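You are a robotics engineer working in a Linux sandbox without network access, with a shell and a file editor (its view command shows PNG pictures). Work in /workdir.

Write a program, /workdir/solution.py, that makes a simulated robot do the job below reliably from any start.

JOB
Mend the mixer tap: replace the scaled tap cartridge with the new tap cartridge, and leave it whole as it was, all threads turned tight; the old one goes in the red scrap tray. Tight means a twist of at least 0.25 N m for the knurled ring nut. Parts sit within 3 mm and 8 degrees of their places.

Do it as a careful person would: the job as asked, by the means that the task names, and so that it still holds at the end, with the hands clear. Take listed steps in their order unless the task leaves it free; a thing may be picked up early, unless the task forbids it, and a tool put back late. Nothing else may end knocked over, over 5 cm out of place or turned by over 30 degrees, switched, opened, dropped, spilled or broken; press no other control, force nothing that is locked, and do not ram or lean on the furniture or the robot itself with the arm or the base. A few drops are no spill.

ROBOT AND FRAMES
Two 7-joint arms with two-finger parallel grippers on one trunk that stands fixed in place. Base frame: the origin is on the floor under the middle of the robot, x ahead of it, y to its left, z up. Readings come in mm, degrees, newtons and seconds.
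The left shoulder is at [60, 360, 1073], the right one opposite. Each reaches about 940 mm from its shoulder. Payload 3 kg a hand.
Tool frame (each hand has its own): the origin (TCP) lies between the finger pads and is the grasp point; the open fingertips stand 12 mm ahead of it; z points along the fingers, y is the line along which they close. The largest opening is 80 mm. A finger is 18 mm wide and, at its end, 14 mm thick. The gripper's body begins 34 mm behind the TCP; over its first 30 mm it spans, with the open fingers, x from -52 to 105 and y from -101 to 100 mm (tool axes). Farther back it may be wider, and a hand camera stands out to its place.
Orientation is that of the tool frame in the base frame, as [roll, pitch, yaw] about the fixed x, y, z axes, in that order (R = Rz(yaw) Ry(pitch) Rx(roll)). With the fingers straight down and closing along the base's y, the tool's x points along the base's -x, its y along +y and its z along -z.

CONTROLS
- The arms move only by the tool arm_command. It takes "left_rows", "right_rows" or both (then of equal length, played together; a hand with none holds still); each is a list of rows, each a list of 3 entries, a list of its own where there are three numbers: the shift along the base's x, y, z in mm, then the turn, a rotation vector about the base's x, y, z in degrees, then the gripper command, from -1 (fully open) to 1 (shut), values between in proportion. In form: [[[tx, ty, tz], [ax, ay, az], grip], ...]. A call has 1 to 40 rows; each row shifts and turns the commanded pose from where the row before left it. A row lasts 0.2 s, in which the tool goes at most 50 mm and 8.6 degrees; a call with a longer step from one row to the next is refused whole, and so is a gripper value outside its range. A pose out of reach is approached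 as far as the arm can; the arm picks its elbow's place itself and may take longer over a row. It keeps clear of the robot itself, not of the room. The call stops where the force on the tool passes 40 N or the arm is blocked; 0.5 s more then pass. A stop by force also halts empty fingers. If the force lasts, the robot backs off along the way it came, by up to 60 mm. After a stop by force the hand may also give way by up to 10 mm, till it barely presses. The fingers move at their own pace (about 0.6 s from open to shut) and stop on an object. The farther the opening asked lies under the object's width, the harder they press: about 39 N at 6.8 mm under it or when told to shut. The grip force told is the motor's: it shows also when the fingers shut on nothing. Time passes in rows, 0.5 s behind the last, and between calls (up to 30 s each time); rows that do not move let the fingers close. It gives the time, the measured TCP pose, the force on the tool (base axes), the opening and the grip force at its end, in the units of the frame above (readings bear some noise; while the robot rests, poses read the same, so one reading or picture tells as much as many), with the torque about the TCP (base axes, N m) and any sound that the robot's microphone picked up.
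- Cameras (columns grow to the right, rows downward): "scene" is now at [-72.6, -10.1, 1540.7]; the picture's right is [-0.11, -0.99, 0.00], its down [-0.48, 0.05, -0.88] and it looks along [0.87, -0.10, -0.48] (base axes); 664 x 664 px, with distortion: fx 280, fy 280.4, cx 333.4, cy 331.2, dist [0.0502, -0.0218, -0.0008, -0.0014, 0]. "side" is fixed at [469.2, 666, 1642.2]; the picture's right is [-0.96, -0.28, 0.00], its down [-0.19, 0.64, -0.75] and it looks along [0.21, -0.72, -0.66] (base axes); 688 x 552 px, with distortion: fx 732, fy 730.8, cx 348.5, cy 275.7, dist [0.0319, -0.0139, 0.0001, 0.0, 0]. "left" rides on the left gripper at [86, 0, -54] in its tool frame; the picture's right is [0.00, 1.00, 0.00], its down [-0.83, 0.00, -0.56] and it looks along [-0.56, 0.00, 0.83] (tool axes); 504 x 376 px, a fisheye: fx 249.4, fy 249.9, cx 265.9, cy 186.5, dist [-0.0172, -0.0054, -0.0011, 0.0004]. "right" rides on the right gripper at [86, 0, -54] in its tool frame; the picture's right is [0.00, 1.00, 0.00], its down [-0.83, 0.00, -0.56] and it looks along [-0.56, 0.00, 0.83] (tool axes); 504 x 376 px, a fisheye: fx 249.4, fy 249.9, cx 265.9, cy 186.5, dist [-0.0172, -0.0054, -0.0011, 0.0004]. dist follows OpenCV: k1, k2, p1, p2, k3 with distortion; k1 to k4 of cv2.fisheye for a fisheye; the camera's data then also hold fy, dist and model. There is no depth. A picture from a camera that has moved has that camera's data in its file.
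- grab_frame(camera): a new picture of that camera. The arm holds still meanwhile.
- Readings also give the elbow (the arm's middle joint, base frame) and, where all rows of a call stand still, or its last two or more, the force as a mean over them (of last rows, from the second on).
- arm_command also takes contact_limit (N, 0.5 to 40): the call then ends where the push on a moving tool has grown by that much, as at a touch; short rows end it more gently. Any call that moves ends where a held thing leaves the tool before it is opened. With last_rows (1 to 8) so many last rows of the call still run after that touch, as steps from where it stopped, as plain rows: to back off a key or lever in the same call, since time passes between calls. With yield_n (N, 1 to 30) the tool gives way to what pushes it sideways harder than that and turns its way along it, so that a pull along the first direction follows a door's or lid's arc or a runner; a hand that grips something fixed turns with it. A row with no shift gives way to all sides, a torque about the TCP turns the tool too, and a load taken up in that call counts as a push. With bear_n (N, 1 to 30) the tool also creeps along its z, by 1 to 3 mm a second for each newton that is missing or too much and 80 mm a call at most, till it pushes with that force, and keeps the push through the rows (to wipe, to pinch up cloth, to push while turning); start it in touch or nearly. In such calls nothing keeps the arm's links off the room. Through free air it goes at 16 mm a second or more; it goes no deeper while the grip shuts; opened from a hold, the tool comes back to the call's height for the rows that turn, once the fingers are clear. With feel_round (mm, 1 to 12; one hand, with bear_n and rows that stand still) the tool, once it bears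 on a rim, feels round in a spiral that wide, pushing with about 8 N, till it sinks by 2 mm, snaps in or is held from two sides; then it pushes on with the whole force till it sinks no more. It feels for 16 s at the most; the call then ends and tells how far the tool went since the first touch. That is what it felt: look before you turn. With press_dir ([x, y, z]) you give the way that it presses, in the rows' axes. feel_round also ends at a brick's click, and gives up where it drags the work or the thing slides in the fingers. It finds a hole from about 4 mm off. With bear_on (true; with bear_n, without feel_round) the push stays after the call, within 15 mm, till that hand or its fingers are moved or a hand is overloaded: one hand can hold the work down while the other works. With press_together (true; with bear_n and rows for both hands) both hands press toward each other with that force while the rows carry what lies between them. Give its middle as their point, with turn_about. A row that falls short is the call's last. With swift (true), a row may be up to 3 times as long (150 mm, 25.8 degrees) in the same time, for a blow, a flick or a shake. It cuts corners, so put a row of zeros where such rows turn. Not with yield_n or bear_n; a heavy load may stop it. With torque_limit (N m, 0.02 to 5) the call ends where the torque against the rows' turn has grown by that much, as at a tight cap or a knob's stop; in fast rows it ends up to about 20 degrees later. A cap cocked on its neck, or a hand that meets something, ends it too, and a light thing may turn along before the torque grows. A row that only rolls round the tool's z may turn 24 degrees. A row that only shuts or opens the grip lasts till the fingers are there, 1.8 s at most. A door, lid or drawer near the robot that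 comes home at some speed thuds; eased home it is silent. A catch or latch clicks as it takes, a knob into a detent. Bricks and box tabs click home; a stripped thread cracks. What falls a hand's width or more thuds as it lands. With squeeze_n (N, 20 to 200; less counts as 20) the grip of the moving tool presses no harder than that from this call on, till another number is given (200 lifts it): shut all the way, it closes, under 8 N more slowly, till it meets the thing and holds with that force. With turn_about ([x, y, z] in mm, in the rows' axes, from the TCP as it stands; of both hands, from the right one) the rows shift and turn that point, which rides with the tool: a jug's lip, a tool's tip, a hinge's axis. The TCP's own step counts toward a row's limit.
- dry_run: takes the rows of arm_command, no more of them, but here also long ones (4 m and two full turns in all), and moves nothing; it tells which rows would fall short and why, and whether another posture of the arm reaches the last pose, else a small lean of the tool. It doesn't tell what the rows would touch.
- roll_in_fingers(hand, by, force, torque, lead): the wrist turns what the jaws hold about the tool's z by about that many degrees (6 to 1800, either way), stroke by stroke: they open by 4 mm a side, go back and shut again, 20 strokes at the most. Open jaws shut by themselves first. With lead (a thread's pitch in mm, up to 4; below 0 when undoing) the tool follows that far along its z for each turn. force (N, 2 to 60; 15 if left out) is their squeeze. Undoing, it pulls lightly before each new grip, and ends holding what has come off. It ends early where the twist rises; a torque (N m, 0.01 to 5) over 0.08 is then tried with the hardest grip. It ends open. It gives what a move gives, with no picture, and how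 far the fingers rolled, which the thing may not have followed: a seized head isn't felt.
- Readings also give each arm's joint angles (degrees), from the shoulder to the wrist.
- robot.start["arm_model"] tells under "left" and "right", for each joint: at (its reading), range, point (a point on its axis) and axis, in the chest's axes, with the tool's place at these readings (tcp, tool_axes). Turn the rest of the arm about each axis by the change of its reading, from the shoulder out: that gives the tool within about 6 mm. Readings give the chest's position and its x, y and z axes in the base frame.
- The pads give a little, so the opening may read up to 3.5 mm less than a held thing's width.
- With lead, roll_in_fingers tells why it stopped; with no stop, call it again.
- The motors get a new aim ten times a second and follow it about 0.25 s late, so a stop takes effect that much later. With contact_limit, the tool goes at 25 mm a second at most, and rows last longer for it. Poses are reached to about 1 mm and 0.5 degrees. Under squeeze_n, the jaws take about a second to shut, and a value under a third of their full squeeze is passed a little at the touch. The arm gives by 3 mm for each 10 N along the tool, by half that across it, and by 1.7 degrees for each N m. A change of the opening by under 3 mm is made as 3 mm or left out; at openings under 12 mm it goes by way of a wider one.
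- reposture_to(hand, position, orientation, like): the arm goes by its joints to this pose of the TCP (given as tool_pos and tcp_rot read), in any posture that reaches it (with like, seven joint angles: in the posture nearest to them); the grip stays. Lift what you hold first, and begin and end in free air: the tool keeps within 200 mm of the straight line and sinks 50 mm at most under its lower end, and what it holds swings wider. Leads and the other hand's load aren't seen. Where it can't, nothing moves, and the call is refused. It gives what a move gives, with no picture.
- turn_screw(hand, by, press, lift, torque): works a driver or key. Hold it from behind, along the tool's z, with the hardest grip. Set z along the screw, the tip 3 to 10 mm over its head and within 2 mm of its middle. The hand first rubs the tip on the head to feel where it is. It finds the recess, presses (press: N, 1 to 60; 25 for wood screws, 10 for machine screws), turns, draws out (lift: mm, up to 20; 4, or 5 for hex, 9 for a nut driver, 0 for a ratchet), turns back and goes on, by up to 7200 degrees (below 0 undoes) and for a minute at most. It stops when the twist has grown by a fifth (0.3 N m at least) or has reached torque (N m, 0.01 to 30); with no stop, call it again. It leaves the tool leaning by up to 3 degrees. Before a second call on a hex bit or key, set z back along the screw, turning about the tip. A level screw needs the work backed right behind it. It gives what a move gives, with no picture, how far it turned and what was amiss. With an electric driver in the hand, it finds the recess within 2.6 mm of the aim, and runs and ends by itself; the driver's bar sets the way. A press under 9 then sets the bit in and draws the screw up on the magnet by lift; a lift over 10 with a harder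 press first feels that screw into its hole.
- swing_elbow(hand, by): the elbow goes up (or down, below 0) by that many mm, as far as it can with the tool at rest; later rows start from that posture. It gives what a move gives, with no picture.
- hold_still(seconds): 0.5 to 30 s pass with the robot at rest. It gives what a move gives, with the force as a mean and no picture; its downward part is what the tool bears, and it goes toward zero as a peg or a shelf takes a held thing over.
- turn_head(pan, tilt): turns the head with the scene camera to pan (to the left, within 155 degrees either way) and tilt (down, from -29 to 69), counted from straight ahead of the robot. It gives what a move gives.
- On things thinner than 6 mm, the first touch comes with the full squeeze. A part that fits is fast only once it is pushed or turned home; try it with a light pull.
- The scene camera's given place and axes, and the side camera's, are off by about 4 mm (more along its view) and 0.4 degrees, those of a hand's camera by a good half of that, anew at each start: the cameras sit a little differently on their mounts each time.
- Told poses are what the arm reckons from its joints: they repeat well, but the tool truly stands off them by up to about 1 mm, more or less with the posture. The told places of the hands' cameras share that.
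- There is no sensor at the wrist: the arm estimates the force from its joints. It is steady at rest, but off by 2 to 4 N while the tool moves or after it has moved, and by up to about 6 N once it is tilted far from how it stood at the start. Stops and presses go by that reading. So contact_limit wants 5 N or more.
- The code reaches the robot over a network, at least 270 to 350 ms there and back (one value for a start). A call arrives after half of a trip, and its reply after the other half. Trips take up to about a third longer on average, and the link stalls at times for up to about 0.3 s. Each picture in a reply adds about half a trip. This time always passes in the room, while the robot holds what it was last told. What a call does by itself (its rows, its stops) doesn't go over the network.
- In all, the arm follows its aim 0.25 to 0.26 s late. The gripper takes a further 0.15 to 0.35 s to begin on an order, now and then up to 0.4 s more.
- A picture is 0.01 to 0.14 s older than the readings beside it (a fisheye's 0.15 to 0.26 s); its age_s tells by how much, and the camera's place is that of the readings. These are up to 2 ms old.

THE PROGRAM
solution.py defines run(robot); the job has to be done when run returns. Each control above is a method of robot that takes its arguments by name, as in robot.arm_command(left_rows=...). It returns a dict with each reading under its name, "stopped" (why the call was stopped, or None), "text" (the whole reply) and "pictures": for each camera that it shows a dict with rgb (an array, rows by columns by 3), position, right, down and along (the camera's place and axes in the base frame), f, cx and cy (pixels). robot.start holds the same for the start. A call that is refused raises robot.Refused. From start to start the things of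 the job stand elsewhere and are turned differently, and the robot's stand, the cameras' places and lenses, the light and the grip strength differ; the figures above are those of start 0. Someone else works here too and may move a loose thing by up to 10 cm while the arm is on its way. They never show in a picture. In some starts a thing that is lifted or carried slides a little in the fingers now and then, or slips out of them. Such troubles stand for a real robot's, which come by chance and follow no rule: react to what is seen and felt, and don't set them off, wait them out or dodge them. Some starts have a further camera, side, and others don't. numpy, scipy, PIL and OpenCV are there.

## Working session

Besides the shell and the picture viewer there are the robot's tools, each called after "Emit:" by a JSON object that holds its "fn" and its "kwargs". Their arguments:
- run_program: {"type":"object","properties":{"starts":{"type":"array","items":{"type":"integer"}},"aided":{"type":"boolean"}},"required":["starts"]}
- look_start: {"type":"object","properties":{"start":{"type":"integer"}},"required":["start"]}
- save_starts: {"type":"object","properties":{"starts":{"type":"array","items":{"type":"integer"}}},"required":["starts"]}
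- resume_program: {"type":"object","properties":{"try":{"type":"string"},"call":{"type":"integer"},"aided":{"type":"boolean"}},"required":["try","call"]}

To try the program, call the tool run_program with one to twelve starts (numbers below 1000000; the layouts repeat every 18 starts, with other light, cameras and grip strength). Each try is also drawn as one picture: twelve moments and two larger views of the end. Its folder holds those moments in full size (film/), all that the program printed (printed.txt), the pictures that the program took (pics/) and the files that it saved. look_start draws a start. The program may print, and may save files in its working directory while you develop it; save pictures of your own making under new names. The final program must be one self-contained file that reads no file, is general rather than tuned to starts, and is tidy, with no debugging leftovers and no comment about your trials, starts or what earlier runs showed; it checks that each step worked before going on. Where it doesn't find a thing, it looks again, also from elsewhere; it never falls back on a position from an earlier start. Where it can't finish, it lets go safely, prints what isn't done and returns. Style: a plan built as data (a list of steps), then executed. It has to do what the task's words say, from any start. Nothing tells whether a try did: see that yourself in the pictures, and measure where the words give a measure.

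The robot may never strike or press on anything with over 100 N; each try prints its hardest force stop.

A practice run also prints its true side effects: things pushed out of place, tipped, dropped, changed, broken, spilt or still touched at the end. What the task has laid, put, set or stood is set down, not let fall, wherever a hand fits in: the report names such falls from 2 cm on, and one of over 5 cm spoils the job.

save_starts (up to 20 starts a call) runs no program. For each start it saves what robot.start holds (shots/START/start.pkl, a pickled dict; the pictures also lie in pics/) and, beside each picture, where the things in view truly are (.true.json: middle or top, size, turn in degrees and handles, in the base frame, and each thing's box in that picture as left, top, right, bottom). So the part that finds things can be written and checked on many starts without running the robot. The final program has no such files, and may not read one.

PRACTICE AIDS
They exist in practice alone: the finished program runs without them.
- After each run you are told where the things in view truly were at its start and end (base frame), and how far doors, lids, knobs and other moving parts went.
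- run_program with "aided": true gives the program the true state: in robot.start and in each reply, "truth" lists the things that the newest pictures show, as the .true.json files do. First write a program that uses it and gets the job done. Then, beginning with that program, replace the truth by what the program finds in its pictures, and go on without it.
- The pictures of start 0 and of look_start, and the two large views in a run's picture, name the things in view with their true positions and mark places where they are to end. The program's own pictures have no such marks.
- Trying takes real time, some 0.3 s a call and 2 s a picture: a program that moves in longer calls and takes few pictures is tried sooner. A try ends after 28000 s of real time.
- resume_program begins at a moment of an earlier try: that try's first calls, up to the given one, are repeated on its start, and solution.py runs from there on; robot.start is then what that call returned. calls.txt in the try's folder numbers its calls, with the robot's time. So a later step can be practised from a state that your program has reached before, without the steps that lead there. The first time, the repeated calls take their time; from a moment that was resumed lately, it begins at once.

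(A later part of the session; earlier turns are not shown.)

```bash
cd /workdir/dev; cat src/25_things.py src/30_arm.py src/60_handling.py
```

```text
# ---------------------------------------------------------------------------------------------
# The things of the job
# ---------------------------------------------------------------------------------------------

LOST, GLIMPSED, LOOSE, HELD, ON_TAP = "lost", "glimpsed", "loose", "held", "on the tap"
UPRIGHT, LYING, OVERTURNED, UNSTEADY = range(4)


@dataclass(eq=False)
class Thing(Body):
    """Something on the worktop, and what is known of its whereabouts."""
    name: str
    colour: str                         # the material that gives it away in a picture
    rests: tuple = ((0, 0, 1),)         # which of its own directions may point up when it lies still
    keyed: bool = True                  # whether its spin about its own axis shows
    key: tuple = ()                     # the side with the one mark that tells its quarter turns apart
    state: str = LOST

    def orientations(self):
        """The ways in which it may lie on a level surface."""
        for up in self.rests:
            for yaw in range(0, 360, 20) if self.keyed or abs(up[2]) < 0.9 else [0]:
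                yield turn(z=yaw) @ turn(*swing(np.array(up), UP))


@dataclass(eq=False)
class Part(Thing):
    """A part of the tap. Heights count from its underside."""
    seat: float = 0.0                   # height of its underside on the tap
    mouth: float = 0.0                  # how far above its seat it first meets the tap
    holds: tuple = ()                   # (height, width) of grips across it, the usual one first
    spin: float = -90.0                 # the hand's yaw in the usual grip
    leeway: float = 180.0               # how far from that the yaw may be
    crown: tuple = ()                   # (height, opening) at which fingertips press on its top
    length: float = 0.0                 # width of a grip along its axis
    wall: float = 0.0                   # how far off the axis such a grip lies
    rolls: bool = True                  # whether it lies alike on all of its sides
    settles: float = 30.0               # the tilt from which it still falls back upright

    def usual_grasp(self, offset=0.0):
        """The hand's pose in the part's frame, from straight above."""
        return shift(z=self.holds[0][0]) @ turn(z=self.spin + offset) @ DOWN

    def stance(self, poses):
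        """How it would come to rest if let go at these poses."""
        up = poses[..., 2, :3]
        if self.rolls:
            up = np.stack([norm(up[..., :2]), 0 * up[..., 0], up[..., 2]], -1)
        stances = np.where(angle_between(up, UP) <= self.settles, UPRIGHT, UNSTEADY)
        for rest in self.rests[1:]:
            stances[angle_between(up, np.array(rest)) <= 16] = (LYING, UPRIGHT, OVERTURNED)[round(rest[2])]
        return stances


def things_of_the_job():
    ring = dict(rests=((0, 0, 1), (1, 0, 0), (0, 0, -1)), keyed=False, wall=15)
    plug = dict(rests=((0, 0, 1), (1, 0, 0)), seat=96, mouth=29, holds=((50.5, 23.8), (20, 35)),
                crown=(70, 0), length=70, settles=10)
    things = [
        Thing(LEAFLET, EYE, "leaflet", "paper"),
        Thing(TRAY, EYE, "tray", "red"),
        Part(NEW_CARTRIDGE, EYE, "new cartridge", "blue", **plug, leeway=45, key=(0, 1, 0)),
        Part(OLD_CARTRIDGE, EYE, "scaled cartridge", "beige", **plug, keyed=False),
        Part(NUT, EYE, "ring nut", "brass", **ring, seat=113.5, mouth=15, crown=(21, 29), length=21,
             holds=((16.5, 47), (10, 47), (3, 47))),
        Part(DOME, EYE, "dome", "sky", **ring, seat=109, mouth=26, crown=(33.8, 30), length=34,
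             holds=((25, 51.5), (16, 51.5), (8, 51.5))),
        Part(LEVER, EYE, "lever", "sky", seat=147, mouth=19, crown=(27, 0), length=27, wall=8,
             holds=((19, 43), (10, 43), (7, 43), (3.5, 43)), spin=180, leeway=0, rolls=False, settles=38,
             rests=((0, 0, 1), (-0.41, 0, 0.91), (-0.13, 1, 0), (-0.13, -1, 0), (0.11, 0, -1))),
    ]
    return {thing.name: thing for thing in things}


# ---------------------------------------------------------------------------------------------
# The arms
# ---------------------------------------------------------------------------------------------

class Chain:
    """An arm's kinematics, from the model that the robot tells."""
    LEVERAGE = 200.0        # mm of error that count as much as a radian
    STRETCHED = 27.0        # the elbow's angle at full reach

    def __init__(self, start, side):
        model = start["arm_model"][side]
        chest = pose_from(start["chest position"], start["chest axes"])
        self.home = np.array(model["at"])
        self.low, self.high = np.transpose(model["range"])
        self.low[3] = self.STRETCHED
        self.points = place(chest, np.array(model["point"]))
        self.axes = unit(rotate(chest, np.array(model["axis"])))
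        self.tool = chest @ pose_from(model["tcp"], model["tool_axes"])
        self.shoulder = self.points[0]
        self.roll_sign = np.sign(self.axes[6] @ self.tool[:3, 2])

    def forward(self, joints):
        """The tool's poses, and a point and the direction of each joint's axis."""
        frames, points, axes = np.tile(EYE, (len(joints), 1, 1)), [], []
        for point, axis, angles in zip(self.points, self.axes, (joints - self.home).T):
            points.append(rotate(frames, point) + origin(frames))
            axes.append(rotate(frames, axis))
            frames = frames @ shift(*point) @ turn(*np.outer(axis, angles)) @ shift(*-point)
        return frames @ self.tool, np.stack(points, 1), np.stack(axes, 1)

    def solve(self, poses):
        """Easy joint angles for each pose, by how much they miss it, and the points of the joints."""
        joints = np.tile(self.home, (len(poses), 1))
        bearings = heading(origin(poses) - self.shoulder) - heading(origin(self.tool) - self.shoulder)
        joints[:, 0] += self.axes[0, 2] * wrap(bearings)
        for left in range(18, 0, -1):
            tools, points, axes = self.forward(joints)
            errors = np.hstack([origin(poses) - origin(tools),
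                                self.LEVERAGE * np.radians(turn_between(tools, poses))])
            columns = np.dstack([np.cross(axes, origin(tools)[:, None] - points), self.LEVERAGE * axes])
            rows = np.swapaxes(columns, 1, 2)
            ease = np.radians(joints * [-0.2, 0, -0.3, 0, -0.1, 0, 0])[..., None] * (left > 4)
            steps = ease + columns @ np.linalg.solve(rows @ columns + 150 * np.eye(6),
                                                     errors[..., None] - rows @ ease)
            joints += np.clip(np.degrees(steps[..., 0]), -30, 30)
            joints[:, :6] = np.clip(joints[:, :6], self.low[:6], self.high[:6])
        joints[:, 6] = self.low[6] + (joints[:, 6] - self.low[6]) % 360
        return joints, norm(errors), points

    def strain(self, joints):
        """A cost that grows toward the ends of the joints' ranges."""
        room = np.minimum(joints - self.low, self.high - joints) * [1, 1, 1, 1, 0.7, 1, 0.6]
        return np.where(room.min(-1) < 10, np.inf, 15 * (ramp(room, 40, 10) ** 2).sum(-1))


class Arm:
    """One arm: its latest readings, its moves, its camera and what it holds."""

    def __init__(self, robot, side, readings):
        self.robot, self.side, self.readings = robot, side, readings
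        self.chain = Chain(robot.start, side)
        self.grip = -1.0
        self.correction = EYE
        self.load, self.grasp, self.width = None, EYE, 0.0
        self.first_view = self.view(robot.start)
        self.camera = origin(invert(self.pose) @ self.first_view.told)
        self.rest = moved_to(self.pose, self.chain.shoulder * [1, 1, 0] + [330, 0, self.pose[2, 3]])

    @property
    def pose(self):
        pose = shift(*self.readings[self.side + "_tool_pos"])
        pose[:3, :3] = Rotation.from_euler("xyz", self.readings[self.side + "_tcp_rot"], True).as_matrix()
        return pose

    @property
    def retired(self):
        return bool(norm(origin(self.pose - self.rest)) < 10)

    @property
    def pace(self):
        """How many mm a row it travels."""
        return 25 if self.load else 40

    @property
    def opening(self):
        return self.readings[self.side + "_opening"]

    @property
    def joints(self):
        return np.array(self.readings[self.side + "_joint angles"])

    @property
    def twist(self):
        """The torque on the tool about the vertical."""
        return self.readings[self.side + "_ft_torque"][2]

    def view(self, reply=None):
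        reply = reply or self.robot.grab_frame(camera=self.side)
        hand = Body(hand_shape(round(self.opening)), self.pose)
        return View(reply["pictures"][self.side], hand, self.correction)

    @property
    def skin(self):
        """Points on the hand and its load, in the tool frame."""
        if not self.load:
            return hand_points(80)
        return np.concatenate([hand_points(self.opening), place(invert(self.grasp), self.load.shape.skin)])

    def play(self, steps, **options):
        """Plays rows of (shift, turn); returns whether a limit among the options ended them."""
        rows = [[step[:3], step[3:], float(self.grip)] for step in np.array(steps, float).tolist()]
        for first in range(0, len(rows), 40):
            reply = self.robot.arm_command(**{self.side + "_rows": rows[first:first + 40]}, **options)
            self.readings.update(reply)
            stopped = reply["stopped"] or ""
            if self.load:
                self.mind_load("left the tool" in stopped)
            if stopped and not options:
                raise Setback(f"the {self.side} arm was {stopped}")
            if stopped:
                return True
        return False

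    def mind_load(self, left_the_tool):
        part = self.load
        part.pose = self.pose @ invert(self.grasp)
        if left_the_tool or abs(self.opening - self.width) > 4:
            self.readings.update(self.robot.hold_still(seconds=1.0))
            self.width = self.opening
            if self.opening < 4:
                self.load, part.state = None, LOST
            raise Setback(f"the {part.name} slipped")

    def follow(self, poses, pace, **options):
        """Goes straight from pose to pose, by so many mm a row."""
        steps = []
        for start, goal in itertools.pairwise([self.pose, *poses]):
            step = np.concatenate([origin(goal) - origin(start), turn_between(start, goal)])
            count = max(1, int(np.ceil(max(norm(step[:3]) / pace, norm(step[3:]) / 8.3))))
            steps += [step / count] * count
        return self.play(steps, **options)

    def misses(self, goal):
        """By how many mm or degrees the tool is off a pose."""
        return max(norm(origin(goal - self.pose)), norm(turn_between(self.pose, goal)))

    def settle(self, goal, tolerance=0.9):
        """Closes the last gap to a pose; it aims a little short, as the arm overshoots."""
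        for _ in range(3):
            if self.misses(goal) < tolerance:
                return
            aim = shift(*0.4 * unit(origin(self.pose - goal))) @ goal
            self.follow([aim, aim], pace=8)
        if self.misses(goal) > tolerance + 2:
            raise Setback(f"the {self.side} arm fell short")

    def raise_elbow(self):
        """Swings the elbow back to the top, from where it wanders off in long moves."""
        joints = np.vstack([self.chain.solve(self.pose[None])[0], self.joints])
        easy, actual = self.chain.forward(joints)[1][:, 3]
        if easy[2] > actual[2] + 8:
            self.readings.update(self.robot.swing_elbow(hand=self.side, by=float(easy[2] - actual[2] + 10)))

    def creep(self, goal, limit=7):
        """Goes slowly; returns whether it met something."""
        return self.follow([goal], pace=4, contact_limit=limit)

    def bear(self, force, yaws=(0,) * 8, **options):
        """Presses along the fingers, while turning by the yaws, one for each row."""
        self.play([[0, 0, 0, 0, 0, yaw] for yaw in yaws], bear_n=force, **options)

    def roll(self, angle, pace=20, rise=0.0, **options):
        """Turns about the tool's own axis; clockwise, as seen from the wrist."""
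        count = int(max(abs(angle) / pace, 3 * abs(rise))) + 1
        return self.play([np.array([0, 0, rise, *self.pose[:3, 2] * angle]) / count] * count, **options)

    def room_to_roll(self, way):
        """The angle by which the wrist can easily roll on: clockwise for way 1, back for way -1."""
        end = (self.chain.high[6] - 44) if way * self.chain.roll_sign > 0 else (self.chain.low[6] + 44)
        return (end - self.joints[6]) * self.chain.roll_sign

    def jaws(self, opening, now=True):
        """Sets the opening, now or along with the next move."""
        self.grip = 1 - min(opening, 80) / 40
        if now:
            self.play(np.zeros((1, 6)))

    def hold(self, part, grasp):
        """Takes note that the jaws hold a part; of the planned grasp, only their own line is sure."""
        x, _, z = origin(invert(part.pose @ grasp) @ self.pose)
        self.load, self.width, self.grasp, part.state = part, self.opening, grasp @ shift(x, 0, z), HELD

    def release(self, state, clearance=14):
        part, self.load = self.load, None
        part.state = state
        self.jaws(self.opening + clearance)


# ---------------------------------------------------------------------------------------------
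# Finding, picking up and setting down
# ---------------------------------------------------------------------------------------------

SEEN, SURE = 0.25, 0.45         # qualities of a fit that is worth a closer look, and of one to go by


def difference(thing, pose):
    """By how many mm and degrees a pose differs from a thing's, as far as it shows."""
    turned = norm(turn_between(thing.pose, pose)) if thing.keyed else angle_between(thing.pose[:3, 2], pose[:3, 2])
    return norm(Body(thing.shape, pose).middle - thing.middle), turned


class Handler:
    """Both arms at the worktop. One of them works at a time; the main one is nearest to the tap."""

    def __init__(self, robot):
        readings = dict(robot.start)
        self.arms = [Arm(robot, side, readings) for side in ("left", "right")]
        self.main = self.arms[0]
        self.scene = Scene()

    def go(self, arm, goal):
        arm.follow(route(arm, goal, self.scene), arm.pace)
        arm.raise_elbow()
        if arm.misses(goal) > 25:
            raise Setback(f"the {arm.side} arm went astray")
        arm.settle(goal, tolerance=4)

    def retire(self, arm):
        if not arm.retired:
            self.go(arm, arm.rest)

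    def travel(self, arm, goal):
        for other in self.arms:
            if other is not arm:
                self.retire(other)
        self.go(arm, goal)

    def look_from(self, arm, pose):
        arm.jaws(80, now=False)
        self.travel(arm, pose)
        return arm.view()

    def look_at(self, point, size, ranges, earlier=None):
        """A view of a point by whichever arm is better placed; None if neither can."""
        choices = []
        for arm in self.arms:
            cost, pose = viewpoint(arm, self.scene, point, size, ranges, earlier)
            choices.append((cost + 10 * arm.retired + 10 * (arm is not self.main), arm, pose))
        cost, arm, pose = min(choices, key=lambda choice: choice[0])
        return self.look_from(arm, pose) if np.isfinite(cost) else None

    def inspect(self, thing, point, follow_up=True):
        """Looks closely, from two sides, at a point; returns whether a thing was found there."""
        scene, size, views = self.scene, thing.shape.radius, []
        for _ in range(2):
            ranges = max(75, 1.4 * size) * np.array([1, 1.3, 1.7, 2.3, 3])
            views.append(self.look_at(point, size, ranges, views[0].eye if views else None))
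            if not views[-1]:
                return False
        (fit, *_), evidences = scene.sightings(thing, views, 2, also=[point])
        if fit.quality > SURE and norm(fit.body.middle[:2] - point[:2]) > 60 and follow_up:
            return self.inspect(thing, fit.body.middle, follow_up=False)
        if isinstance(thing, Part) and fit.quality < 0.85:
            others = [scene.match(thing, fit.body.middle if fit.quality > SEEN else point, evidences, True)]
            if norm((point - origin(scene.tap))[:2]) < 70:
                others.append(scene.match_on_tap(thing, evidences))
            fit = max([fit, *others], key=lambda other: other.score * (1.12 if other is fit else 1))
        if fit.quality < SURE:
            return False
        thing.pose, thing.state = fit.body.pose, LOOSE
        if isinstance(thing, Part) and np.less(difference(thing, scene.seat(thing)), (8, 8)).all():
            thing.pose, thing.state = scene.seat(thing), ON_TAP
        return True

    def locate(self, thing):
        """Finds out just where a thing is, searching the worktop if need be."""
        if thing.state not in (LOST, GLIMPSED) or thing.state == GLIMPSED and self.inspect(thing, thing.middle):
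            return
        scene, thing.state, view, looked = self.scene, LOST, None, []
        for point in scene.lookouts(thing.middle):
            view = self.look_at(point, 200, [170, 215], view and view.eye)
            for fit in scene.sightings(thing, [view], 3)[0] if view else ():
                middle = fit.body.middle
                if fit.quality > SEEN and all(norm(middle - other) > 25 for other in looked):
                    if self.inspect(thing, middle):
                        return
                    looked.append(middle)
        if not self.inspect(thing, origin(scene.tap) + 140 * UP):
            raise GiveUp(f"the {thing.name} is nowhere to be seen")

    def confirm(self, arm, thing):
        """Makes sure that a thing still lies where it is thought to."""
        view = arm.view()
        evidences = [self.scene.evidence(view, thing)]
        fit = refine(thing, evidences, freedom(thing, thing.pose, 4, 8), (2.5, 1.2, 0.6), stiffness=0.5)
        shifted, turned = difference(thing, fit.body.pose)
        if fit.quality < 0.8 * SURE:
            thing.state = GLIMPSED
        elif shifted > 2 or turned > 2:
            thing.pose = fit.body.pose
        if thing.state == GLIMPSED or shifted > 10 or turned > 20:
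            raise Setback(f"the {thing.name} is not where it was")
        if thing.key and angle_between(place(invert(thing.pose), view.eye)[0] * [1, 1, 0], thing.key) < 55:
            scores = np.array([turned.score for turned in quarter_turns(fit.body, evidences)])
            if scores.argmax():
                thing.pose = thing.pose @ turn(z=90 * (scores + [0, 3, 0, 0]).argmax())
                raise Setback(f"the key of the {thing.name} is on another side")

    def check_hold(self, arm):
        """Looks whether the load has slid or turned in the jaws."""
        part = arm.load
        evidences = [self.scene.evidence(arm.view(), part)]
        fit = max((refine(Body(part.shape, shift(z=-sag) @ part.pose), evidences,
                          [1.2, 0.3, 4, 0, 6, 0, 4 * part.keyed], axes=arm.pose, stiffness=2) for sag in (0, 6, 12)),
                  key=lambda fit: fit.score)
        x, _, z = origin(invert(arm.pose) @ fit.body.pose @ arm.grasp)
        change = turn_between(EYE, invert(part.pose) @ fit.body.pose)
        if abs(x) > 2.8 or abs(z) > 3.5 or norm(change[:2]) > 4:
            part.pose = fit.body.pose
        elif part.keyed:
            part.pose = part.pose @ turn(z=change[2])
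        arm.grasp = invert(part.pose) @ arm.pose

    def pick(self, part, grip):
        arm = grip.arm
        arm.jaws(grip.opening, now=False)
        self.travel(arm, part.pose @ grip.grasp @ shift(z=-APPROACH))
        if part.state != ON_TAP:
            self.confirm(arm, part)
        self.seize(part, grip)
        arm.hold(part, grip.grasp)
        if not self.lift(arm):
            raise Setback(f"the {part.name} is stuck")

    def seize(self, part, grip):
        """Goes the last stretch to a part and shuts the jaws on it."""
        arm, goal = grip.arm, part.pose @ grip.grasp
        arm.settle(goal @ shift(z=-APPROACH), tolerance=1.5)
        if not arm.creep(goal, limit=8):
            arm.settle(goal)
            arm.jaws(0)
            if abs(arm.opening + 1 - grip.width) < 3 or grip.width == ROUGH and arm.opening > 4:
                return
        if part.state != ON_TAP:
            part.state = GLIMPSED
        raise Setback(f"the jaws did not get hold of the {part.name}")

    def lift(self, arm, limit=40):
        """Draws the load slowly off the tap, or out from under the spout; lets go of it if it is fast."""
        part, scene = arm.load, self.scene
        if scene.on_axis(part, 30):
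            if arm.follow([shift(z=24) @ arm.pose], 2, contact_limit=limit):
                arm.release(GLIMPSED)
        else:
            outward = shift(*np.outer(-unit(arm.pose[:3, 2] * [1, 1, 0]), np.arange(0, 64, 4))) @ shift(z=3)
            clear = Relief(scene.bodies()[1:2], scene.level, margin=4).lack(outward @ arm.pose, arm.skin) < 3
            if clear.argmax():
                arm.follow(outward[[0, clear.argmax()]] @ arm.pose, 4, contact_limit=8)
        return part.state == HELD

    def back_off(self, arm):
        arm.follow([arm.pose @ shift(z=-APPROACH)], 15)

    def carry(self, part, move, into=None):
        """Takes a part, unless it is held already, and sets it down, perhaps into another thing."""
        arm = move.grip.arm
        if part.state != HELD:
            self.pick(part, move.grip)
        self.travel(arm, shift(z=30) @ move.pose)
        if into:
            self.confirm(arm, into)
        arm.follow([shift(z=-1.5) @ move.pose], 3, contact_limit=6)
        if arm.pose[2, 3] > move.pose[2, 3] + 16:
            raise Setback(f"something is in the way of the {part.name}")
        arm.release(LOOSE, move.grip.opening - arm.opening)
        self.back_off(arm)
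        if angle_between(part.pose[:3, 2], UP) > 4 or move.grip.width == ROUGH:
            part.state = GLIMPSED
            return
        part.pose = moved_to(turn(*swing(part.pose[:3, 2], UP)) @ part.pose, origin(part.pose))
        part.pose[2, 3] = self.scene.supports(part).at(origin(part.pose))
        self.confirm(arm, part)

    def options(self, part, choice=all_grasps):
        """The grips that may move a part: the one it is held in, if it is."""
        for arm in self.arms:
            if arm.load is part:
                return [Grip(arm, arm.grasp, arm.width, min(arm.width + 18, 80), 0)]
        grasps, widths, costs = choice(part)
        return sorted((grip for arm in self.arms
                       for grip in grips(arm, self.scene, part, grasps, widths, costs + 10 * (arm is not self.main))),
                      key=lambda grip: grip.cost)

    def rearrange(self, part, arm):
        """Moves a part to a free spot within an arm's reach, and as far toward upright as one grip allows."""
        spots = free_spots(self.scene, part, arm)
        as_it_lies = 300 * (np.arange(4) != part.stance(part.pose[None]))
        for choice, stance_costs in ((all_grasps, (0, 100, 200, 300)), (rough_grasps, as_it_lies)):
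            if move := plan_move(self.scene, part, self.options(part, choice), *spots, stance_costs):
                return self.carry(part, move)
        if part.state != HELD:
            part.state = GLIMPSED
        raise Setback(f"there is no way to move the {part.name}")

    def recover(self):
        """Frees the hands after a setback."""
        for arm in self.arms:
            if arm.load and self.lift(arm):
                self.check_hold(arm)
                continue
            if arm.grip == 1 and arm.opening > 4:
                arm.jaws(arm.opening + 14)
            if self.scene.relief(margin=6).lack(arm.pose, hand_points(arm.opening)) > -5:
                self.back_off(arm)
        for part in self.scene.things.values():
            if part.state == LOST and isinstance(part, Part) and self.scene.on_axis(part, 60):
                part.pose, part.state = shift(z=part.mouth) @ self.scene.seat(part), GLIMPSED
```

```bash
cd /workdir/dev; cat src/70_job.py debug.py build.sh sub.py
```

```text
# ---------------------------------------------------------------------------------------------
# The job
# ---------------------------------------------------------------------------------------------

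TIGHT = 0.45            # N m of measured twist; the job asks for 0.25, and the reading is rough
SEATED = 1.6            # how far above its seat a part may stand


class Job(Handler):
    """The steps of the job. Each goes by where its part is, so it can be begun afresh at any point."""

    def survey(self):
        """Finds the tap, the worktop's outline and what else stands on it."""
        scene, views = self.scene, [arm.first_view for arm in self.arms]
        other_looks = itertools.product((-60, 120), self.arms)
        fit = find_tap(views)
        while not fit or fit.quality < SEEN:
            angle, arm = next(other_looks, (0, None))
            if not arm:
                raise GiveUp("the tap is nowhere to be seen")
            arm.roll(np.clip(angle, arm.room_to_roll(-1), arm.room_to_roll(1)))
            views.append(arm.view())
            fit = find_tap(views[-1:])
        for name in ("lever", "dome", "ring nut", "scaled cartridge"):
            scene.things[name].state = ON_TAP
        scene.move_tap(fit.body.pose)
        self.main = min(self.arms, key=lambda arm: norm(arm.chain.shoulder - origin(scene.tap)))
        self.glimpse(views)

    def glimpse(self, views):
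        """Looks in some views for the worktop's outline and the things that have not been seen yet."""
        for view in views:
            self.scene.chart(view)
        for thing in self.scene.things.values():
            if thing.state == LOST:
                fits, _ = self.scene.sightings(thing, views, 2)
                if fits and fits[0].quality > SEEN:
                    thing.pose, thing.state = fits[0].body.pose, GLIMPSED

    def measure(self, lever):
        """Gets the tap's height by touch, then its place and the camera's error from close views."""
        scene, arm = self.scene, self.main
        view = self.look_from(arm, self.over_tap(lever, 215))
        fit = refine(Body(WHOLE_TAP, scene.tap), [Evidence(view, beyond=0.3)], [5, 5, 5, 0, 0, 2, 0], (4, 1.5))
        scene.move_tap(fit.body.pose)
        scene.move_tap(shift(z=self.gauge(lever, force=6, doubt=15)) @ scene.tap)
        views = [self.look_from(arm, self.over_tap(lever, 215, offset)) for offset in (0, 90, 150)]
        bodies = [Body(SLAB, scene.tap), Body(TAP, scene.tap), scene.things["dome"], lever]
        arm.correction, tap = calibrate([Evidence(view) for view in views], bodies)
        if rate(Body(WHOLE_TAP, tap), [Evidence(view, beyond=0.3) for view in views], 1.5).quality < SEEN:
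            raise Setback("the tap does not look as it should")
        scene.move_tap(tap)
        scene.learn_speckle(views)
        self.glimpse(views)

    def over_tap(self, part, height, offset=0.0):
        """The main hand's easiest pose on the tap's axis, near a yaw counted from a part's usual one."""
        poses = self.scene.tap @ shift(z=height) @ turn(z=part.spin + offset + YAWS) @ DOWN
        costs = effort(self.main, self.scene, poses, self.scene.relief(margin=2), hand_points(0) - 60 * UP)
        costs += np.abs(YAWS) / 3
        if not np.isfinite(costs.min()):
            raise GiveUp("the tap is out of reach")
        return poses[costs.argmin()]

    def gauge(self, part, force, doubt=4.0):
        """Presses the fingertips on top of a part on the tap; returns how far it stands above its seat."""
        arm, (height, opening) = self.main, part.crown
        touch = self.over_tap(part, part.seat + height + FINGERTIP)
        above = shift(z=doubt + 14) @ touch
        self.travel(arm, above)
        arm.jaws(opening)
        arm.follow([shift(z=-doubt) @ touch], 3, contact_limit=6)
        arm.bear(min(force, 30))
        if force > 30:
            arm.follow([shift(z=-16) @ arm.pose], 1, contact_limit=force)
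        excess = arm.pose[2, 3] - touch[2, 3]
        arm.follow([shift(z=APPROACH) @ touch], 20)
        return excess

    def feel(self, part, force=6, doubt=4.0):
        """Finds out by touch how a part sits on the tap; returns whether it is home."""
        excess = self.gauge(part, force, doubt)
        part.pose = shift(z=excess) @ self.scene.seat(part)
        if excess < -3:
            part.state = LOST
        return abs(excess) < SEATED

    def usual_grip(self, part):
        """The main arm's best grip for taking a part to or from the tap; None if it has none."""
        return next(iter(grips(self.main, self.scene, part, *usual_grasps(part))), None)

    def grip_on_tap(self, part):
        grip = self.usual_grip(part)
        if not grip:
            raise GiveUp(f"the {part.name} cannot be reached")
        return grip

    def take_off(self, part):
        """Takes a part off the tap and leaves it standing on the worktop, ready to go back."""
        if part.state == ON_TAP and self.scene.setbacks:
            self.feel(part, doubt=15)
        for _ in range(8):
            self.locate(part)
            if part.state == ON_TAP and part.name == "ring nut":
                self.unscrew(part)
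            elif part.state == ON_TAP:
                self.pick(part, self.grip_on_tap(part))
            elif part.state == LOOSE and not self.scene.on_axis(part, 40) and self.usual_grip(part):
                return
            self.rearrange(part, self.main)
        raise Setback(f"the {part.name} would not stand")

    def regrip(self, nut, way):
        """Takes a grip on the nut from which the wrist can roll far: clockwise for way 1."""
        arm = self.main
        height, width = nut.holds[0]
        middle = origin(self.scene.tap) + (nut.seat + NUT_TRAVEL + height) * UP
        if norm(origin(arm.pose) - middle) > 8:
            arm.jaws(width + 14, now=False)
            self.travel(arm, self.over_tap(nut, nut.seat + NUT_TRAVEL + height + APPROACH))
            if arm.creep(moved_to(arm.pose, middle), limit=8):
                raise Setback("the jaws do not get round the ring nut")
        else:
            arm.jaws(width + 14)
        arm.roll(arm.room_to_roll(-way), rise=2 * way)
        arm.settle(moved_to(turn(*swing(arm.pose[:3, 2], -UP)) @ arm.pose, middle))
        arm.jaws(0)
        if abs(arm.opening - width) > 3:
            nut.state = GLIMPSED
            raise Setback("the jaws did not get hold of the ring nut")

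    def unscrew(self, nut):
        """Turns the nut under a light pull until it rises freely."""
        arm = self.main
        for _ in range(14):
            self.regrip(nut, -1)
            height = arm.pose[2, 3]
            arm.roll(arm.room_to_roll(-1), rise=4)
            if arm.pose[2, 3] > height + 2.7:
                nut.pose = arm.pose @ invert(nut.usual_grasp())
                arm.hold(nut, nut.usual_grasp())
                if self.lift(arm, limit=12):
                    return
                nut.pose, nut.state = self.scene.seat(nut), ON_TAP
        raise Setback("the ring nut does not come off")

    def scrap(self, part):
        """Puts a part into the tray, by way of the other arm if that is too far."""
        scene, tray = self.scene, self.scene.things["tray"]
        for _ in range(6):
            self.locate(part)
            if part.state == LOOSE and tray.state == LOOSE and self.lies_in(part, tray):
                return
            if part.state == HELD and tray.state != LOOSE:
                self.rearrange(part, self.main)
            self.locate(tray)
            x, y = grid([-15, 0, 15], [-25, 0, 25])
            move = plan_move(scene, part, self.options(part), place(tray.pose, np.stack([x, y, 0 * x + 4], -1)),
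                             np.hypot(x, y) / 4, stance_costs=(0, 20, 20, 60))
            if move:
                self.carry(part, move, into=tray)
            else:
                self.rearrange(part, min(self.arms, key=lambda arm: norm(arm.chain.shoulder - tray.middle)))
        raise Setback(f"the {part.name} would not go into the tray")

    @staticmethod
    def lies_in(part, tray):
        return (np.abs(place(invert(tray.pose), part.middle)[0]) < [42, 57, 44]).all()

    def fetch(self, part):
        """Gets a part into the main hand, in the grip with which it goes onto the tap."""
        for _ in range(8):
            self.locate(part)
            grip = self.usual_grip(part) if part.state == LOOSE else None
            if grip:
                self.pick(part, grip)
            if part.state == ON_TAP or self.main.load is part and self.well_held(part):
                return
            self.rearrange(part, self.main)
        raise Setback(f"the {part.name} would not stand")

    def well_held(self, part):
        grasp = self.main.grasp
        return angle_between(grasp[:3, 2], -UP) < 10 and norm(origin(grasp - part.usual_grasp())[:2]) < 7

    def offer(self, part):
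        """Lowers the held part onto the tap, feels it into its guide and lets go of it there."""
        arm, seat = self.main, self.scene.seat(part)
        spins = turn(z=[0] if part.keyed else YAWS)
        hands = seat @ spins @ arm.grasp
        costs = effort(arm, self.scene, shift(z=60) @ hands, self.scene.relief(2), hand_points(arm.opening))
        seat = seat @ spins[np.argmin(costs + norm(turn_between(arm.pose, hands)) / 30)]
        self.travel(arm, shift(z=max(part.mouth + 18, TAP_TOP - part.seat + 10)) @ seat @ arm.grasp)
        self.check_hold(arm)
        if not self.well_held(part):
            raise Setback(f"the {part.name} has turned in the jaws")
        arm.settle(shift(z=part.mouth + 8) @ seat @ arm.grasp)
        arm.follow([seat @ arm.grasp], 3, contact_limit=7)
        feel, turns = dict(feel_round=3), [dict(yaws=[yaw / 4] * 4 + [0] * 3) for yaw in (5, -10, 14, -18)]
        for search in [{}, feel, *(turns + [feel] if part.keyed else [])]:
            arm.bear(10, **search)
            if part.pose[2, 3] - seat[2, 3] < part.mouth / 2:
                if part.name != "ring nut":
                    arm.bear(22)
                arm.release(ON_TAP)
                part.pose = seat
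                return
        if self.lift(arm):
            self.rearrange(part, arm)
        raise Setback(f"the {part.name} does not go on")

    def screw_down(self, nut):
        """Turns the nut under a light push until it is tight."""
        arm, slack = self.main, []
        for _ in range(12):
            self.regrip(nut, 1)
            slack.append(arm.twist)
            while arm.room_to_roll(1) > 25 and arm.roll(arm.room_to_roll(1), 12, -2, torque_limit=TIGHT):
                twists = []
                while len(twists) < 8 and max(twists, default=0) < TIGHT:
                    arm.roll(3)
                    twists.append(arm.twist - np.mean(slack))
                if max(twists) >= TIGHT:
                    arm.jaws(arm.opening + 14)
                    return
        raise Setback("the ring nut does not get tight")

    def fit(self, part):
        """Puts a part onto the tap and makes it fast; takes it off again if it does not sit right."""
        self.fetch(part)
        if part.state == HELD:
            self.offer(part)
        if part.name == "ring nut":
            self.screw_down(part)
        self.back_off(self.main)
        for force in (6,) if part.name == "ring nut" else (25, 30, 36):
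            if part.state == ON_TAP and self.feel(part, force):
                return
        self.take_off(part)
        raise Setback(f"the {part.name} did not sit right")

    def withdraw(self):
        for arm in self.arms:
            self.retire(arm)

    def let_go(self):
        """Sets down whatever is held and clears the hands."""
        self.recover()
        for arm in self.arms:
            if arm.load:
                self.rearrange(arm.load, arm)
        self.withdraw()

    def insist(self, action, *things):
        """Carries out an action, beginning it afresh after each setback."""
        for self.scene.setbacks in range(12):
            try:
                if self.scene.setbacks:
                    self.recover()
                return action(self, *things)
            except (Setback, self.main.robot.Refused) as setback:
                print(f"  setback: {setback}")
        raise GiveUp("there were too many setbacks")


PLAN = [
    ("find the tap and the things around it", Job.survey),
    ("measure where the tap stands", Job.measure, "lever"),
    ("pull off the lever", Job.take_off, "lever"),
    ("pull off the dome", Job.take_off, "dome"),
    ("unscrew the ring nut", Job.take_off, "ring nut"),
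    ("put the scaled cartridge into the tray", Job.scrap, "scaled cartridge"),
    ("seat the new cartridge", Job.fit, "new cartridge"),
    ("screw the ring nut tight", Job.fit, "ring nut"),
    ("push the dome on", Job.fit, "dome"),
    ("push the lever on", Job.fit, "lever"),
    ("clear the hands", Job.withdraw),
]


def run(robot):
    job = Job(robot)
    for index, (what, action, *names) in enumerate(PLAN):
        print(what)
        try:
            job.insist(action, *(job.scene.things[name] for name in names))
        except GiveUp as reason:
            print(f"Stopping, as {reason}. Not done: " + "; ".join(step[0] for step in PLAN[index:]) + ".")
            with contextlib.suppress(GiveUp):
                job.insist(Job.let_go)
            return
    print("The tap is mended.")


# ======================= DEV ONLY =======================
import time, pickle, traceback
np.set_printoptions(precision=1, suppress=True, linewidth=200)
NM = {'lever': 'tap lever', 'dome': 'tap dome', 'ring nut': 'knurled ring nut', 'scaled cartridge': 'scaled tap cartridge', 'new cartridge': 'new tap cartridge', 'tray': 'tray', 'leaflet': 'tap leaflet'}
TRUTH = {}; VIEWS = []; DEPTH = [0]; LOG = []
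import builtins
TRACE = open('trace.txt', 'w')
def trace(*a): builtins.print(*a, file=TRACE, flush=True)
def print(*a): builtins.print(*a); trace(*a)
class Spy:
    def __init__(s, robot): s.r = robot; s.start = robot.start; s.Refused = robot.Refused; s.n = 0; s.t = 0; s.hook = None
    def __getattr__(s, name):
        def call(**k):
            if s.hook: k = s.hook(name, k) or k
            o = getattr(s.r, name)(**k); s.n += 1; s.t = o.get('t', s.t)
            LOG.append((name, k, o))
            if name == 'grab_frame':
                for t in o.get('truth', []): TRUTH[t['name']] = (s.n, t)
            if name in ('swing_elbow', 'reposture_to'): trace('  ' * DEPTH[0] + f'#{s.n} t{s.t:.0f}', name, k, o[k['hand'] + '_tool_pos'], o[k['hand'] + '_joint angles'], o['text'].split('\n')[0][:100])
            if name == 'arm_command':
                h = 'left' if 'left_rows' in k else 'right'; rows = k[h + '_rows']
                ex = [l[:150] for l in o['text'].split('\n') if l and not l.startswith(('left_', 'right_', 't:', 'chest', 'head', 'left joints', 'right joints', 'stops so far', 'stopped in'))]
                r = Rotation.from_euler('xyz', o[h + '_tcp_rot'], True).as_matrix() @ DOWN[:3, :3]
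                trace('  ' * DEPTH[0] + f"#{s.n} t{s.t:.0f} {h[0]} n{len(rows)}", {a: b for a, b in k.items() if 'rows' not in a} or '', o[h + '_tool_pos'], 'yaw %.1f tilt %.1f' % (heading(r[:, 0]), angle_between(r[:, 2], UP)), 'F', o[h + '_force'], 'Tz', o[h + '_ft_torque'][2], 'w', o[h + '_opening'], ('STOP ' + o['stopped'].split(': ', 1)[-1][:40]) if o['stopped'] else '', ex or '')
            return o
        return call
def say(*a): trace('  ' * DEPTH[0] + ' '.join(str(x) for x in a))
def versus(thing, pose=None):
    b = Body(thing.shape, thing.pose if pose is None else pose)
    s = f"{thing.name} {b.middle} tilt {angle_between(b.pose[:3, 2], UP):.0f} yaw {wrap(heading(b.pose[:3, 0]) - 180):.1f}"
    if NM[thing.name] in TRUTH:
        n, t = TRUTH[NM[thing.name]]; s += f" | TRUE#{n} {t.get('centre')} tilt {t.get('tilt')} yaw {t.get('yaw')}"
    return s
def traced(cls, name):
    f = getattr(cls, name)
    def g(self, *a, **k):
        th = [x for x in a if isinstance(x, Thing)] or [x.load for x in a if isinstance(x, Arm) and x.load]
        say('>', name, *[t.name + ':' + t.state for t in th]); DEPTH[0] += 1
        try: r = f(self, *a, **k)
        finally: DEPTH[0] -= 1
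        if name in ('inspect', 'confirm', 'check_hold', 'gauge'): say('<', name, r, *[versus(t) for t in th], *[t.state for t in th])
        return r
    setattr(cls, name, g)
for _n in 'inspect locate confirm check_hold pick carry rearrange recover gauge unscrew offer screw_down fetch take_off'.split(): traced(Job, _n)
_best_fit = best_fit
def best_fit(thing, batches, evidences, step, leaning):
    f = _best_fit(thing, batches, evidences, step, leaning); say('  fit', 'lean' if leaning else 'flat', 'q %.2f s %.0f' % (f.quality, f.score), versus(thing, f.body.pose)); return f
_refine = refine
def refine(body, evidences, spread, *a, **k):
    f = _refine(body, evidences, spread, *a, **k)
    if k.get('stiffness'): say('  refine q %.2f s %.0f' % (f.quality, f.score), f.body.middle - body.middle, turn_between(body.pose, f.body.pose))
    return f
_plan_move = plan_move
def plan_move(scene, part, options, spots, *a, **k):
    t = time.time(); m = _plan_move(scene, part, options, spots, *a, **k)
    say('  plan_move', len(options), 'grips', len(spots), 'spots %.1fs' % (time.time() - t), m and (m.grip.arm.side, 'w', float(m.grip.width), 'grasp', origin(m.grip.grasp), 'picktilt %.0f' % angle_between((part.pose @ m.grip.grasp)[:3, 2], -UP), origin(m.pose), 'tilt %.0f' % angle_between(m.pose[:3, 2], -UP), 'stance', int(m.stance), 'cost %.0f' % m.cost)); return m
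_calibrate = calibrate
def calibrate(ev, bodies):
    c, T = _calibrate(ev, bodies); say('calib', origin(c), turn_between(EYE, c), 'tap', origin(T), '%.2f' % heading(T[:3, 0]), TRUTH.get('tap dome', (0, {}))[1].get('centre')); return c, T
CASES = []; JOB = []; SPY = []
_view = Arm.view
def _numbered(self, reply=None):
    v = _view(self, reply); v.n = 0 if reply else SPY[0].n; v.side = self.side; v.corr = self.correction; return v
Arm.view = _numbered
_evidence = Scene.evidence
def _case(self, view, thing, wary=False):
    import sys
    f = sys._getframe(1); names = []
    while f: names.append(f.f_code.co_name); f = f.f_back
    kind = next((n for n in names if n in ('confirm', 'check_hold', 'inspect', 'locate', 'glimpse')), '?')
    CASES.append(dict(kind=kind, thing=thing.name, n=view.n, side=view.side, corr=invert(view.told) @ view.pose, tap=self.tap, things={k: (t.pose.copy(), t.state) for k, t in self.things.items()}))
    JOB[:] = [self]
    return _evidence(self, view, thing, wary)
Scene.evidence = _case
_run = run
def run(robot):
    spy = Spy(robot); SPY[:] = [spy]
    if 'chaos' in globals(): chaos(spy)
    try: _run(spy)
    except Exception: traceback.print_exc(); print(traceback.format_exc())
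    finally: pickle.dump(dict(start=robot.start, log=LOG, cases=CASES, charts=JOB and (np.float16(JOB[0].wood), np.float16(JOB[0].inland.values), JOB[0].speckle)), open('log.pkl', 'wb'))
#!/bin/bash
# build.sh [extra files...]: core.py = the sources; ../solution.py = core + extras
cd /workdir/dev; cat src/*.py > core.py; cat core.py "$@" > ../solution.py
def sub(p,*pairs):
    p=p if p.endswith('.py') else __import__('glob').glob(f'src/{p}*.py')[0]
    s=open(p).read()
    for a,b in pairs:
        assert a in s,(p,a)
        s=s.replace(a,b)
    open(p,'w').write(s)
```

```bash
cd /workdir/dev; cat kin.py t24.py; nproc; ls /workdir /workdir/runs 2>/dev/null | head -60
```

```text
# kinematic stand-in: checks the planning without the simulator
from util import *
import core,copy
NOTES=[]
def setpose(arm,P):
    r=arm.readings; r[arm.side+'_tool_pos']=origin(P).copy(); r[arm.side+'_tcp_rot']=Rotation.from_matrix(P[:3,:3]).as_euler('xyz',True)
    r[arm.side+'_joint angles']=arm.chain.solve(P[None])[0][0]
def follow(arm,poses,pace,**o):
    setpose(arm,poses[-1]); arm.readings[arm.side+'_opening']=40*(1-arm.grip) if not arm.load else arm.width
    if arm.load: arm.load.pose=arm.pose@invert(arm.grasp)
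    return False
Arm.follow=follow; Arm.raise_elbow=lambda a:None
def play(arm,steps,**o):
    arm.readings[arm.side+'_opening']=40*(1-arm.grip); return False
Arm.play=play
_route=core.route
def route(arm,goal,scene):
    t=time.time(); R=np.array(_route(arm,goal,scene)); want=posture(arm,scene,R[:-1],scene.relief(10,floor=55))[1]
    L=norm(np.diff(origin(R)[:,:2],axis=0)).sum()-norm(origin(goal-arm.pose)[:2])
    if want.max()>0 or L>30: NOTES.append(f"{arm.side[0]}{origin(arm.pose).round()}->{origin(goal).round()} +{L:.0f} want {want.max():.0f}@{want.argmax()}/{len(R)} top {R[:,2,3].max():.0f}" if want.max()>0 else f"+{L:.0f}")
    return list(R)
core.route=route
def seize(j,part,grip):
    setpose(grip.arm,part.pose@grip.grasp); grip.arm.readings[grip.arm.side+'_opening']=min(grip.width,52)
Handler.seize=seize; Handler.confirm=lambda *a:None; Handler.check_hold=lambda *a:None
Handler.look_from=lambda j,arm,pose:(arm.jaws(80,now=False),j.travel(arm,pose),type('V',(),dict(eye=place(pose,arm.camera)[0])))[2]
def inspect(j,thing,point,follow_up=True):
    v=None
    for _ in range(2):
        v=j.look_at(point,thing.shape.radius,max(75,1.4*thing.shape.radius)*np.array([1,1.3,1.7,2.3,3]),v and v.eye)
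        if not v: NOTES.append('NO VIEW '+thing.name); break
    if isinstance(thing,Part) and thing.stance(thing.pose[None])[0]==UPRIGHT:
        thing.pose=moved_to(turn(*swing(thing.pose[:3,2],UP))@thing.pose,origin(thing.pose))
    thing.state=LOOSE; return True
Handler.inspect=inspect
def unscrew(j,nut):
    P=j.over_tap(nut,nut.seat+nut.holds[0][0]); j.travel(j.main,shift(z=45)@P); setpose(j.main,shift(z=24)@P); j.main.readings[j.main.side+'_opening']=47
    nut.pose=j.main.pose@invert(nut.usual_grasp()); j.main.hold(nut,nut.usual_grasp())
Job.unscrew=unscrew; Job.screw_down=lambda *a:None
def bear(arm,*a,**k): pass
Arm.bear=bear
_g=Job.gauge
Job.gauge=lambda j,*a,**k:(_g(j,*a,**k),0)[1]
def surveyed(n):
    f=f'/tmp/surv{n}.pkl'; r=Fake(n); r.Refused=KeyError; j=Job(r); s=j.scene
    if not os.path.exists(f):
        j.survey(); pickle.dump((s.tap,s.wood,s.inland.values,{k:(t.pose,t.state) for k,t in s.things.items()},j.main.side),open(f,'wb'))
    tap,s.wood,inl,th,side=pickle.load(open(f,'rb')); s.inland=Chart(inl); T=shot_truth(n)
    for k,(p,st) in th.items(): s.things[k].pose,s.things[k].state=p,st
    tap[:3,3]=[*T['tap dome']['centre'][:2],910]; s.move_tap(tap); j.main=j.arms[side=='right']
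    c=T.get('new tap cartridge'); p=s.things['new cartridge']
    if c: p.pose,p.state=shift(*c['centre'])@turn(z=c['yaw']+180)@shift(z=-35),GLIMPSED
    for k in('tray','leaflet'): s.things[k].pose[2,3]=910
    return j
if __name__=='__main__':
  for n in map(int,sys.argv[1:]):
    j=surveyed(n); s=j.scene; NOTES.clear(); t=time.time(); L=s.things['lever']
    NOTES.append('cab %.0f'%s.headroom(origin(s.tap)+600*UP))
    for o in(0,90,150): j.look_from(j.main,j.over_tap(L,215,o))
    for what,action,*names in PLAN[2:]:
        try: j.insist(action,*(s.things[k] for k in names))
        except GiveUp as e: NOTES.append(f'GIVEUP {what} {e}'); break
        if action is Job.take_off: NOTES.append(str((origin(s.things[names[0]].pose)-origin(s.tap))[:2].round()))
    print(n,'%.0fs'%(time.time()-t),*NOTES,flush=True)
from kin import *
import random
rng=np.random.default_rng(int(sys.argv[1]))
def settle(p,s):
    up=p.pose[2,:3]; R=np.array(p.rests,float)
    if p.rolls: R=np.array([r if abs(r[2])>.5 else [*unit(up[:2]),0] for r in R])
    st=p.stance(p.pose[None])[0]; r=R[0] if st==UPRIGHT else R[angle_between(R,up).argmin()]
    m=p.middle; P=moved_to(turn(*swing(rotate(p.pose,unit(r)),UP))@p.pose,np.zeros(3)); P=shift(*m-place(P,p.shape.middle)[0])@P
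    p.pose=shift(z=s.supports(p).lack(P[None],p.shape.skin)[0])@P
_i=Handler.inspect
def insp(j,t,pt,follow_up=True):
    if isinstance(t,Part): settle(t,j.scene)
    return _i(j,t,t.middle)
Handler.inspect=insp
_c=Handler.carry
def carry(j,p,m,into=None):
    P=m.pose@invert(m.grip.grasp)
    NOTES.append('%s h%.0f %.0f/%.0f>%d(%.0f) d%.0f'%(m.grip.arm.side[0]+'R'*int(m.grip.width==72),m.grip.grasp[2,3],angle_between((p.pose@m.grip.grasp)[:3,2],-UP),angle_between(m.pose[:3,2],-UP),m.stance,angle_between(P[:3,2],UP),place(P,p.shape.skin)[:,2].min()-910)); return _c(j,p,m,into)
Handler.carry=carry
core.print=lambda *a: NOTES.append('!'+a[0][11:40])
def trial(n,name,up,xy,yaw,verbose=True):
    j=surveyed(n); s=j.scene; p=s.things[name]; NOTES.clear(); t=time.time()
    for k in ('lever','dome','ring nut'): s.things[k].state=LOST
    P=s.tap@turn(z=yaw)@turn(*swing(np.array(up),UP)); P=shift(*place(s.tap,[*xy,0])[0]-place(P,p.shape.middle)[0])@P
    P=shift(z=s.supports(p).lack(P[None],p.shape.skin)[0])@P; p.pose,p.state=P,GLIMPSED
    pts=place(P,p.shape.skin)
    if min(b.distance(pts).min() for b in s.bodies(p))<-1 or s.relief(0,without=p).lack(P[None],p.shape.skin)[0]>3 and not(abs(xy[1])<45 and -60<xy[0]<165): return None
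    if s.supports(p).at(pts).max()!=s.supports(p).at(pts).min(): return None
    ok=True; j.go(j.main,j.over_tap(s.things['lever'],215))
    try: j.insist(Job.fetch,p)
    except GiveUp: ok=False
    N=[x for x in NOTES if x[0]!='+']
    if verbose or not ok or len(N)>3: print(n,name[:5],up,np.round(xy),round(yaw),'OK' if ok else 'FAIL','%.0fs'%(time.time()-t),'; '.join(N)[:130],flush=True)
    return ok
if __name__=='__main__':
  T=things_of_the_job(); k=0; res=[]
  while k<int(sys.argv[2]):
    name=rng.choice(['lever','lever','dome','ring nut','new cartridge']); up=T[name].rests[rng.integers(len(T[name].rests))]
    xy=rng.uniform([-250,-150],[450,150]) if len(sys.argv)<4 else rng.uniform([-70,-60],[160,60])
    r=trial(int(rng.integers(18)),str(name),up,xy,rng.uniform(0,360),verbose=False)
    if r is not None: k+=1; res.append(r)
  print(np.mean(res))
2
/workdir:
dev
m.png
m1.png
m2.png
m_scene0.png
m_scene1.png
m_side.png
pics
runs
shots
solution.py
start0
t_list.py
v1.png
v17.png
v2.png

/workdir/runs:
003_start0
004_start0
005_start0
006_start0
007_start10
008_start10
009_start10
010_start10
011_start10
012_start10
013_start10
014_start10
015_start10
016_start1
016_start3
016_start4
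016_start5
016_start6
016_start7
017_start3
018_start0
018_start10
019_start0
019_start10
020_start0
021_start10
021_start11
021_start16
021_start17
021_start2
021_start5
022_start2
023_start0
023_start1
023_start12
023_start13
023_start16
023_start17
023_start2
023_start4
023_start6
```

```bash
cd /workdir/dev; ./build.sh debug.py; (timeout 570 python3 kin.py 0 1 2 3 4 5 6 7 8 > /tmp/k1.txt 2>&1 &) ; timeout 570 python3 kin.py 9 10 11 12 13 14 15 16 17 > /tmp/k2.txt 2>&1; sleep 5; cut -c1-330 /tmp/k1.txt /tmp/k2.txt
```

```text
0 4s cab 60 [ -6. 259.] +89 [102. 280.] [ 12. 442.] +89
1 4s cab 60 [ -2. 259.] [ 34. 442.] [ 70. 316.]
2 4s cab 60 [-81. 269.] [197. -63.] [ 395. -387.]
3 4s cab 60 [ -6. 345.] [-78. 258.] [ 84. 402.]
4 4s cab 60 [-28. 251.] [ 26. 434.] [-10. 542.]
5 5s cab 60 [  8. 269.] +38 [116. 290.] [ 44. 452.] +38
6 4s cab 60 [ -6. 255.] [ 30. 438.] [102. 258.]
7 4s cab 60 [ -6. 255.] +111 [102. 276.] [ 12. 438.] +111
8 7s cab 60 [ -6. 255.] [ -78. -192.] [ 12. 438.]
9 4s cab 60 [  8. 259.] +66 [116. 334.] [-10. 442.] +66
10 4s cab 60 [  8. 259.] +73 [116. 280.] [-10. 442.] +73
11 4s cab 60 [  8. 259.] +67 [116. 316.] [ 44. 442.] +67
12 4s cab 60 [  8. 255.] +94 [116. 294.] [ 44. 438.] +94
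13 4s cab 60 [ -2. 263.] [ -2. 464.] [-110.  248.]
14 4s cab 60 [  8. 255.] +81 [134. 240.] [ 44. 438.] +81
15 4s cab 60 [ -6. 263.] +67 [102. 284.] [ 12. 446.] +67
16 5s cab 60 [ -2. 263.] [ -2. 464.] [ 70. 230.]
17 5s cab 60 [ -6. 259.] [ 48. 442.] [ 84. 316.]
```

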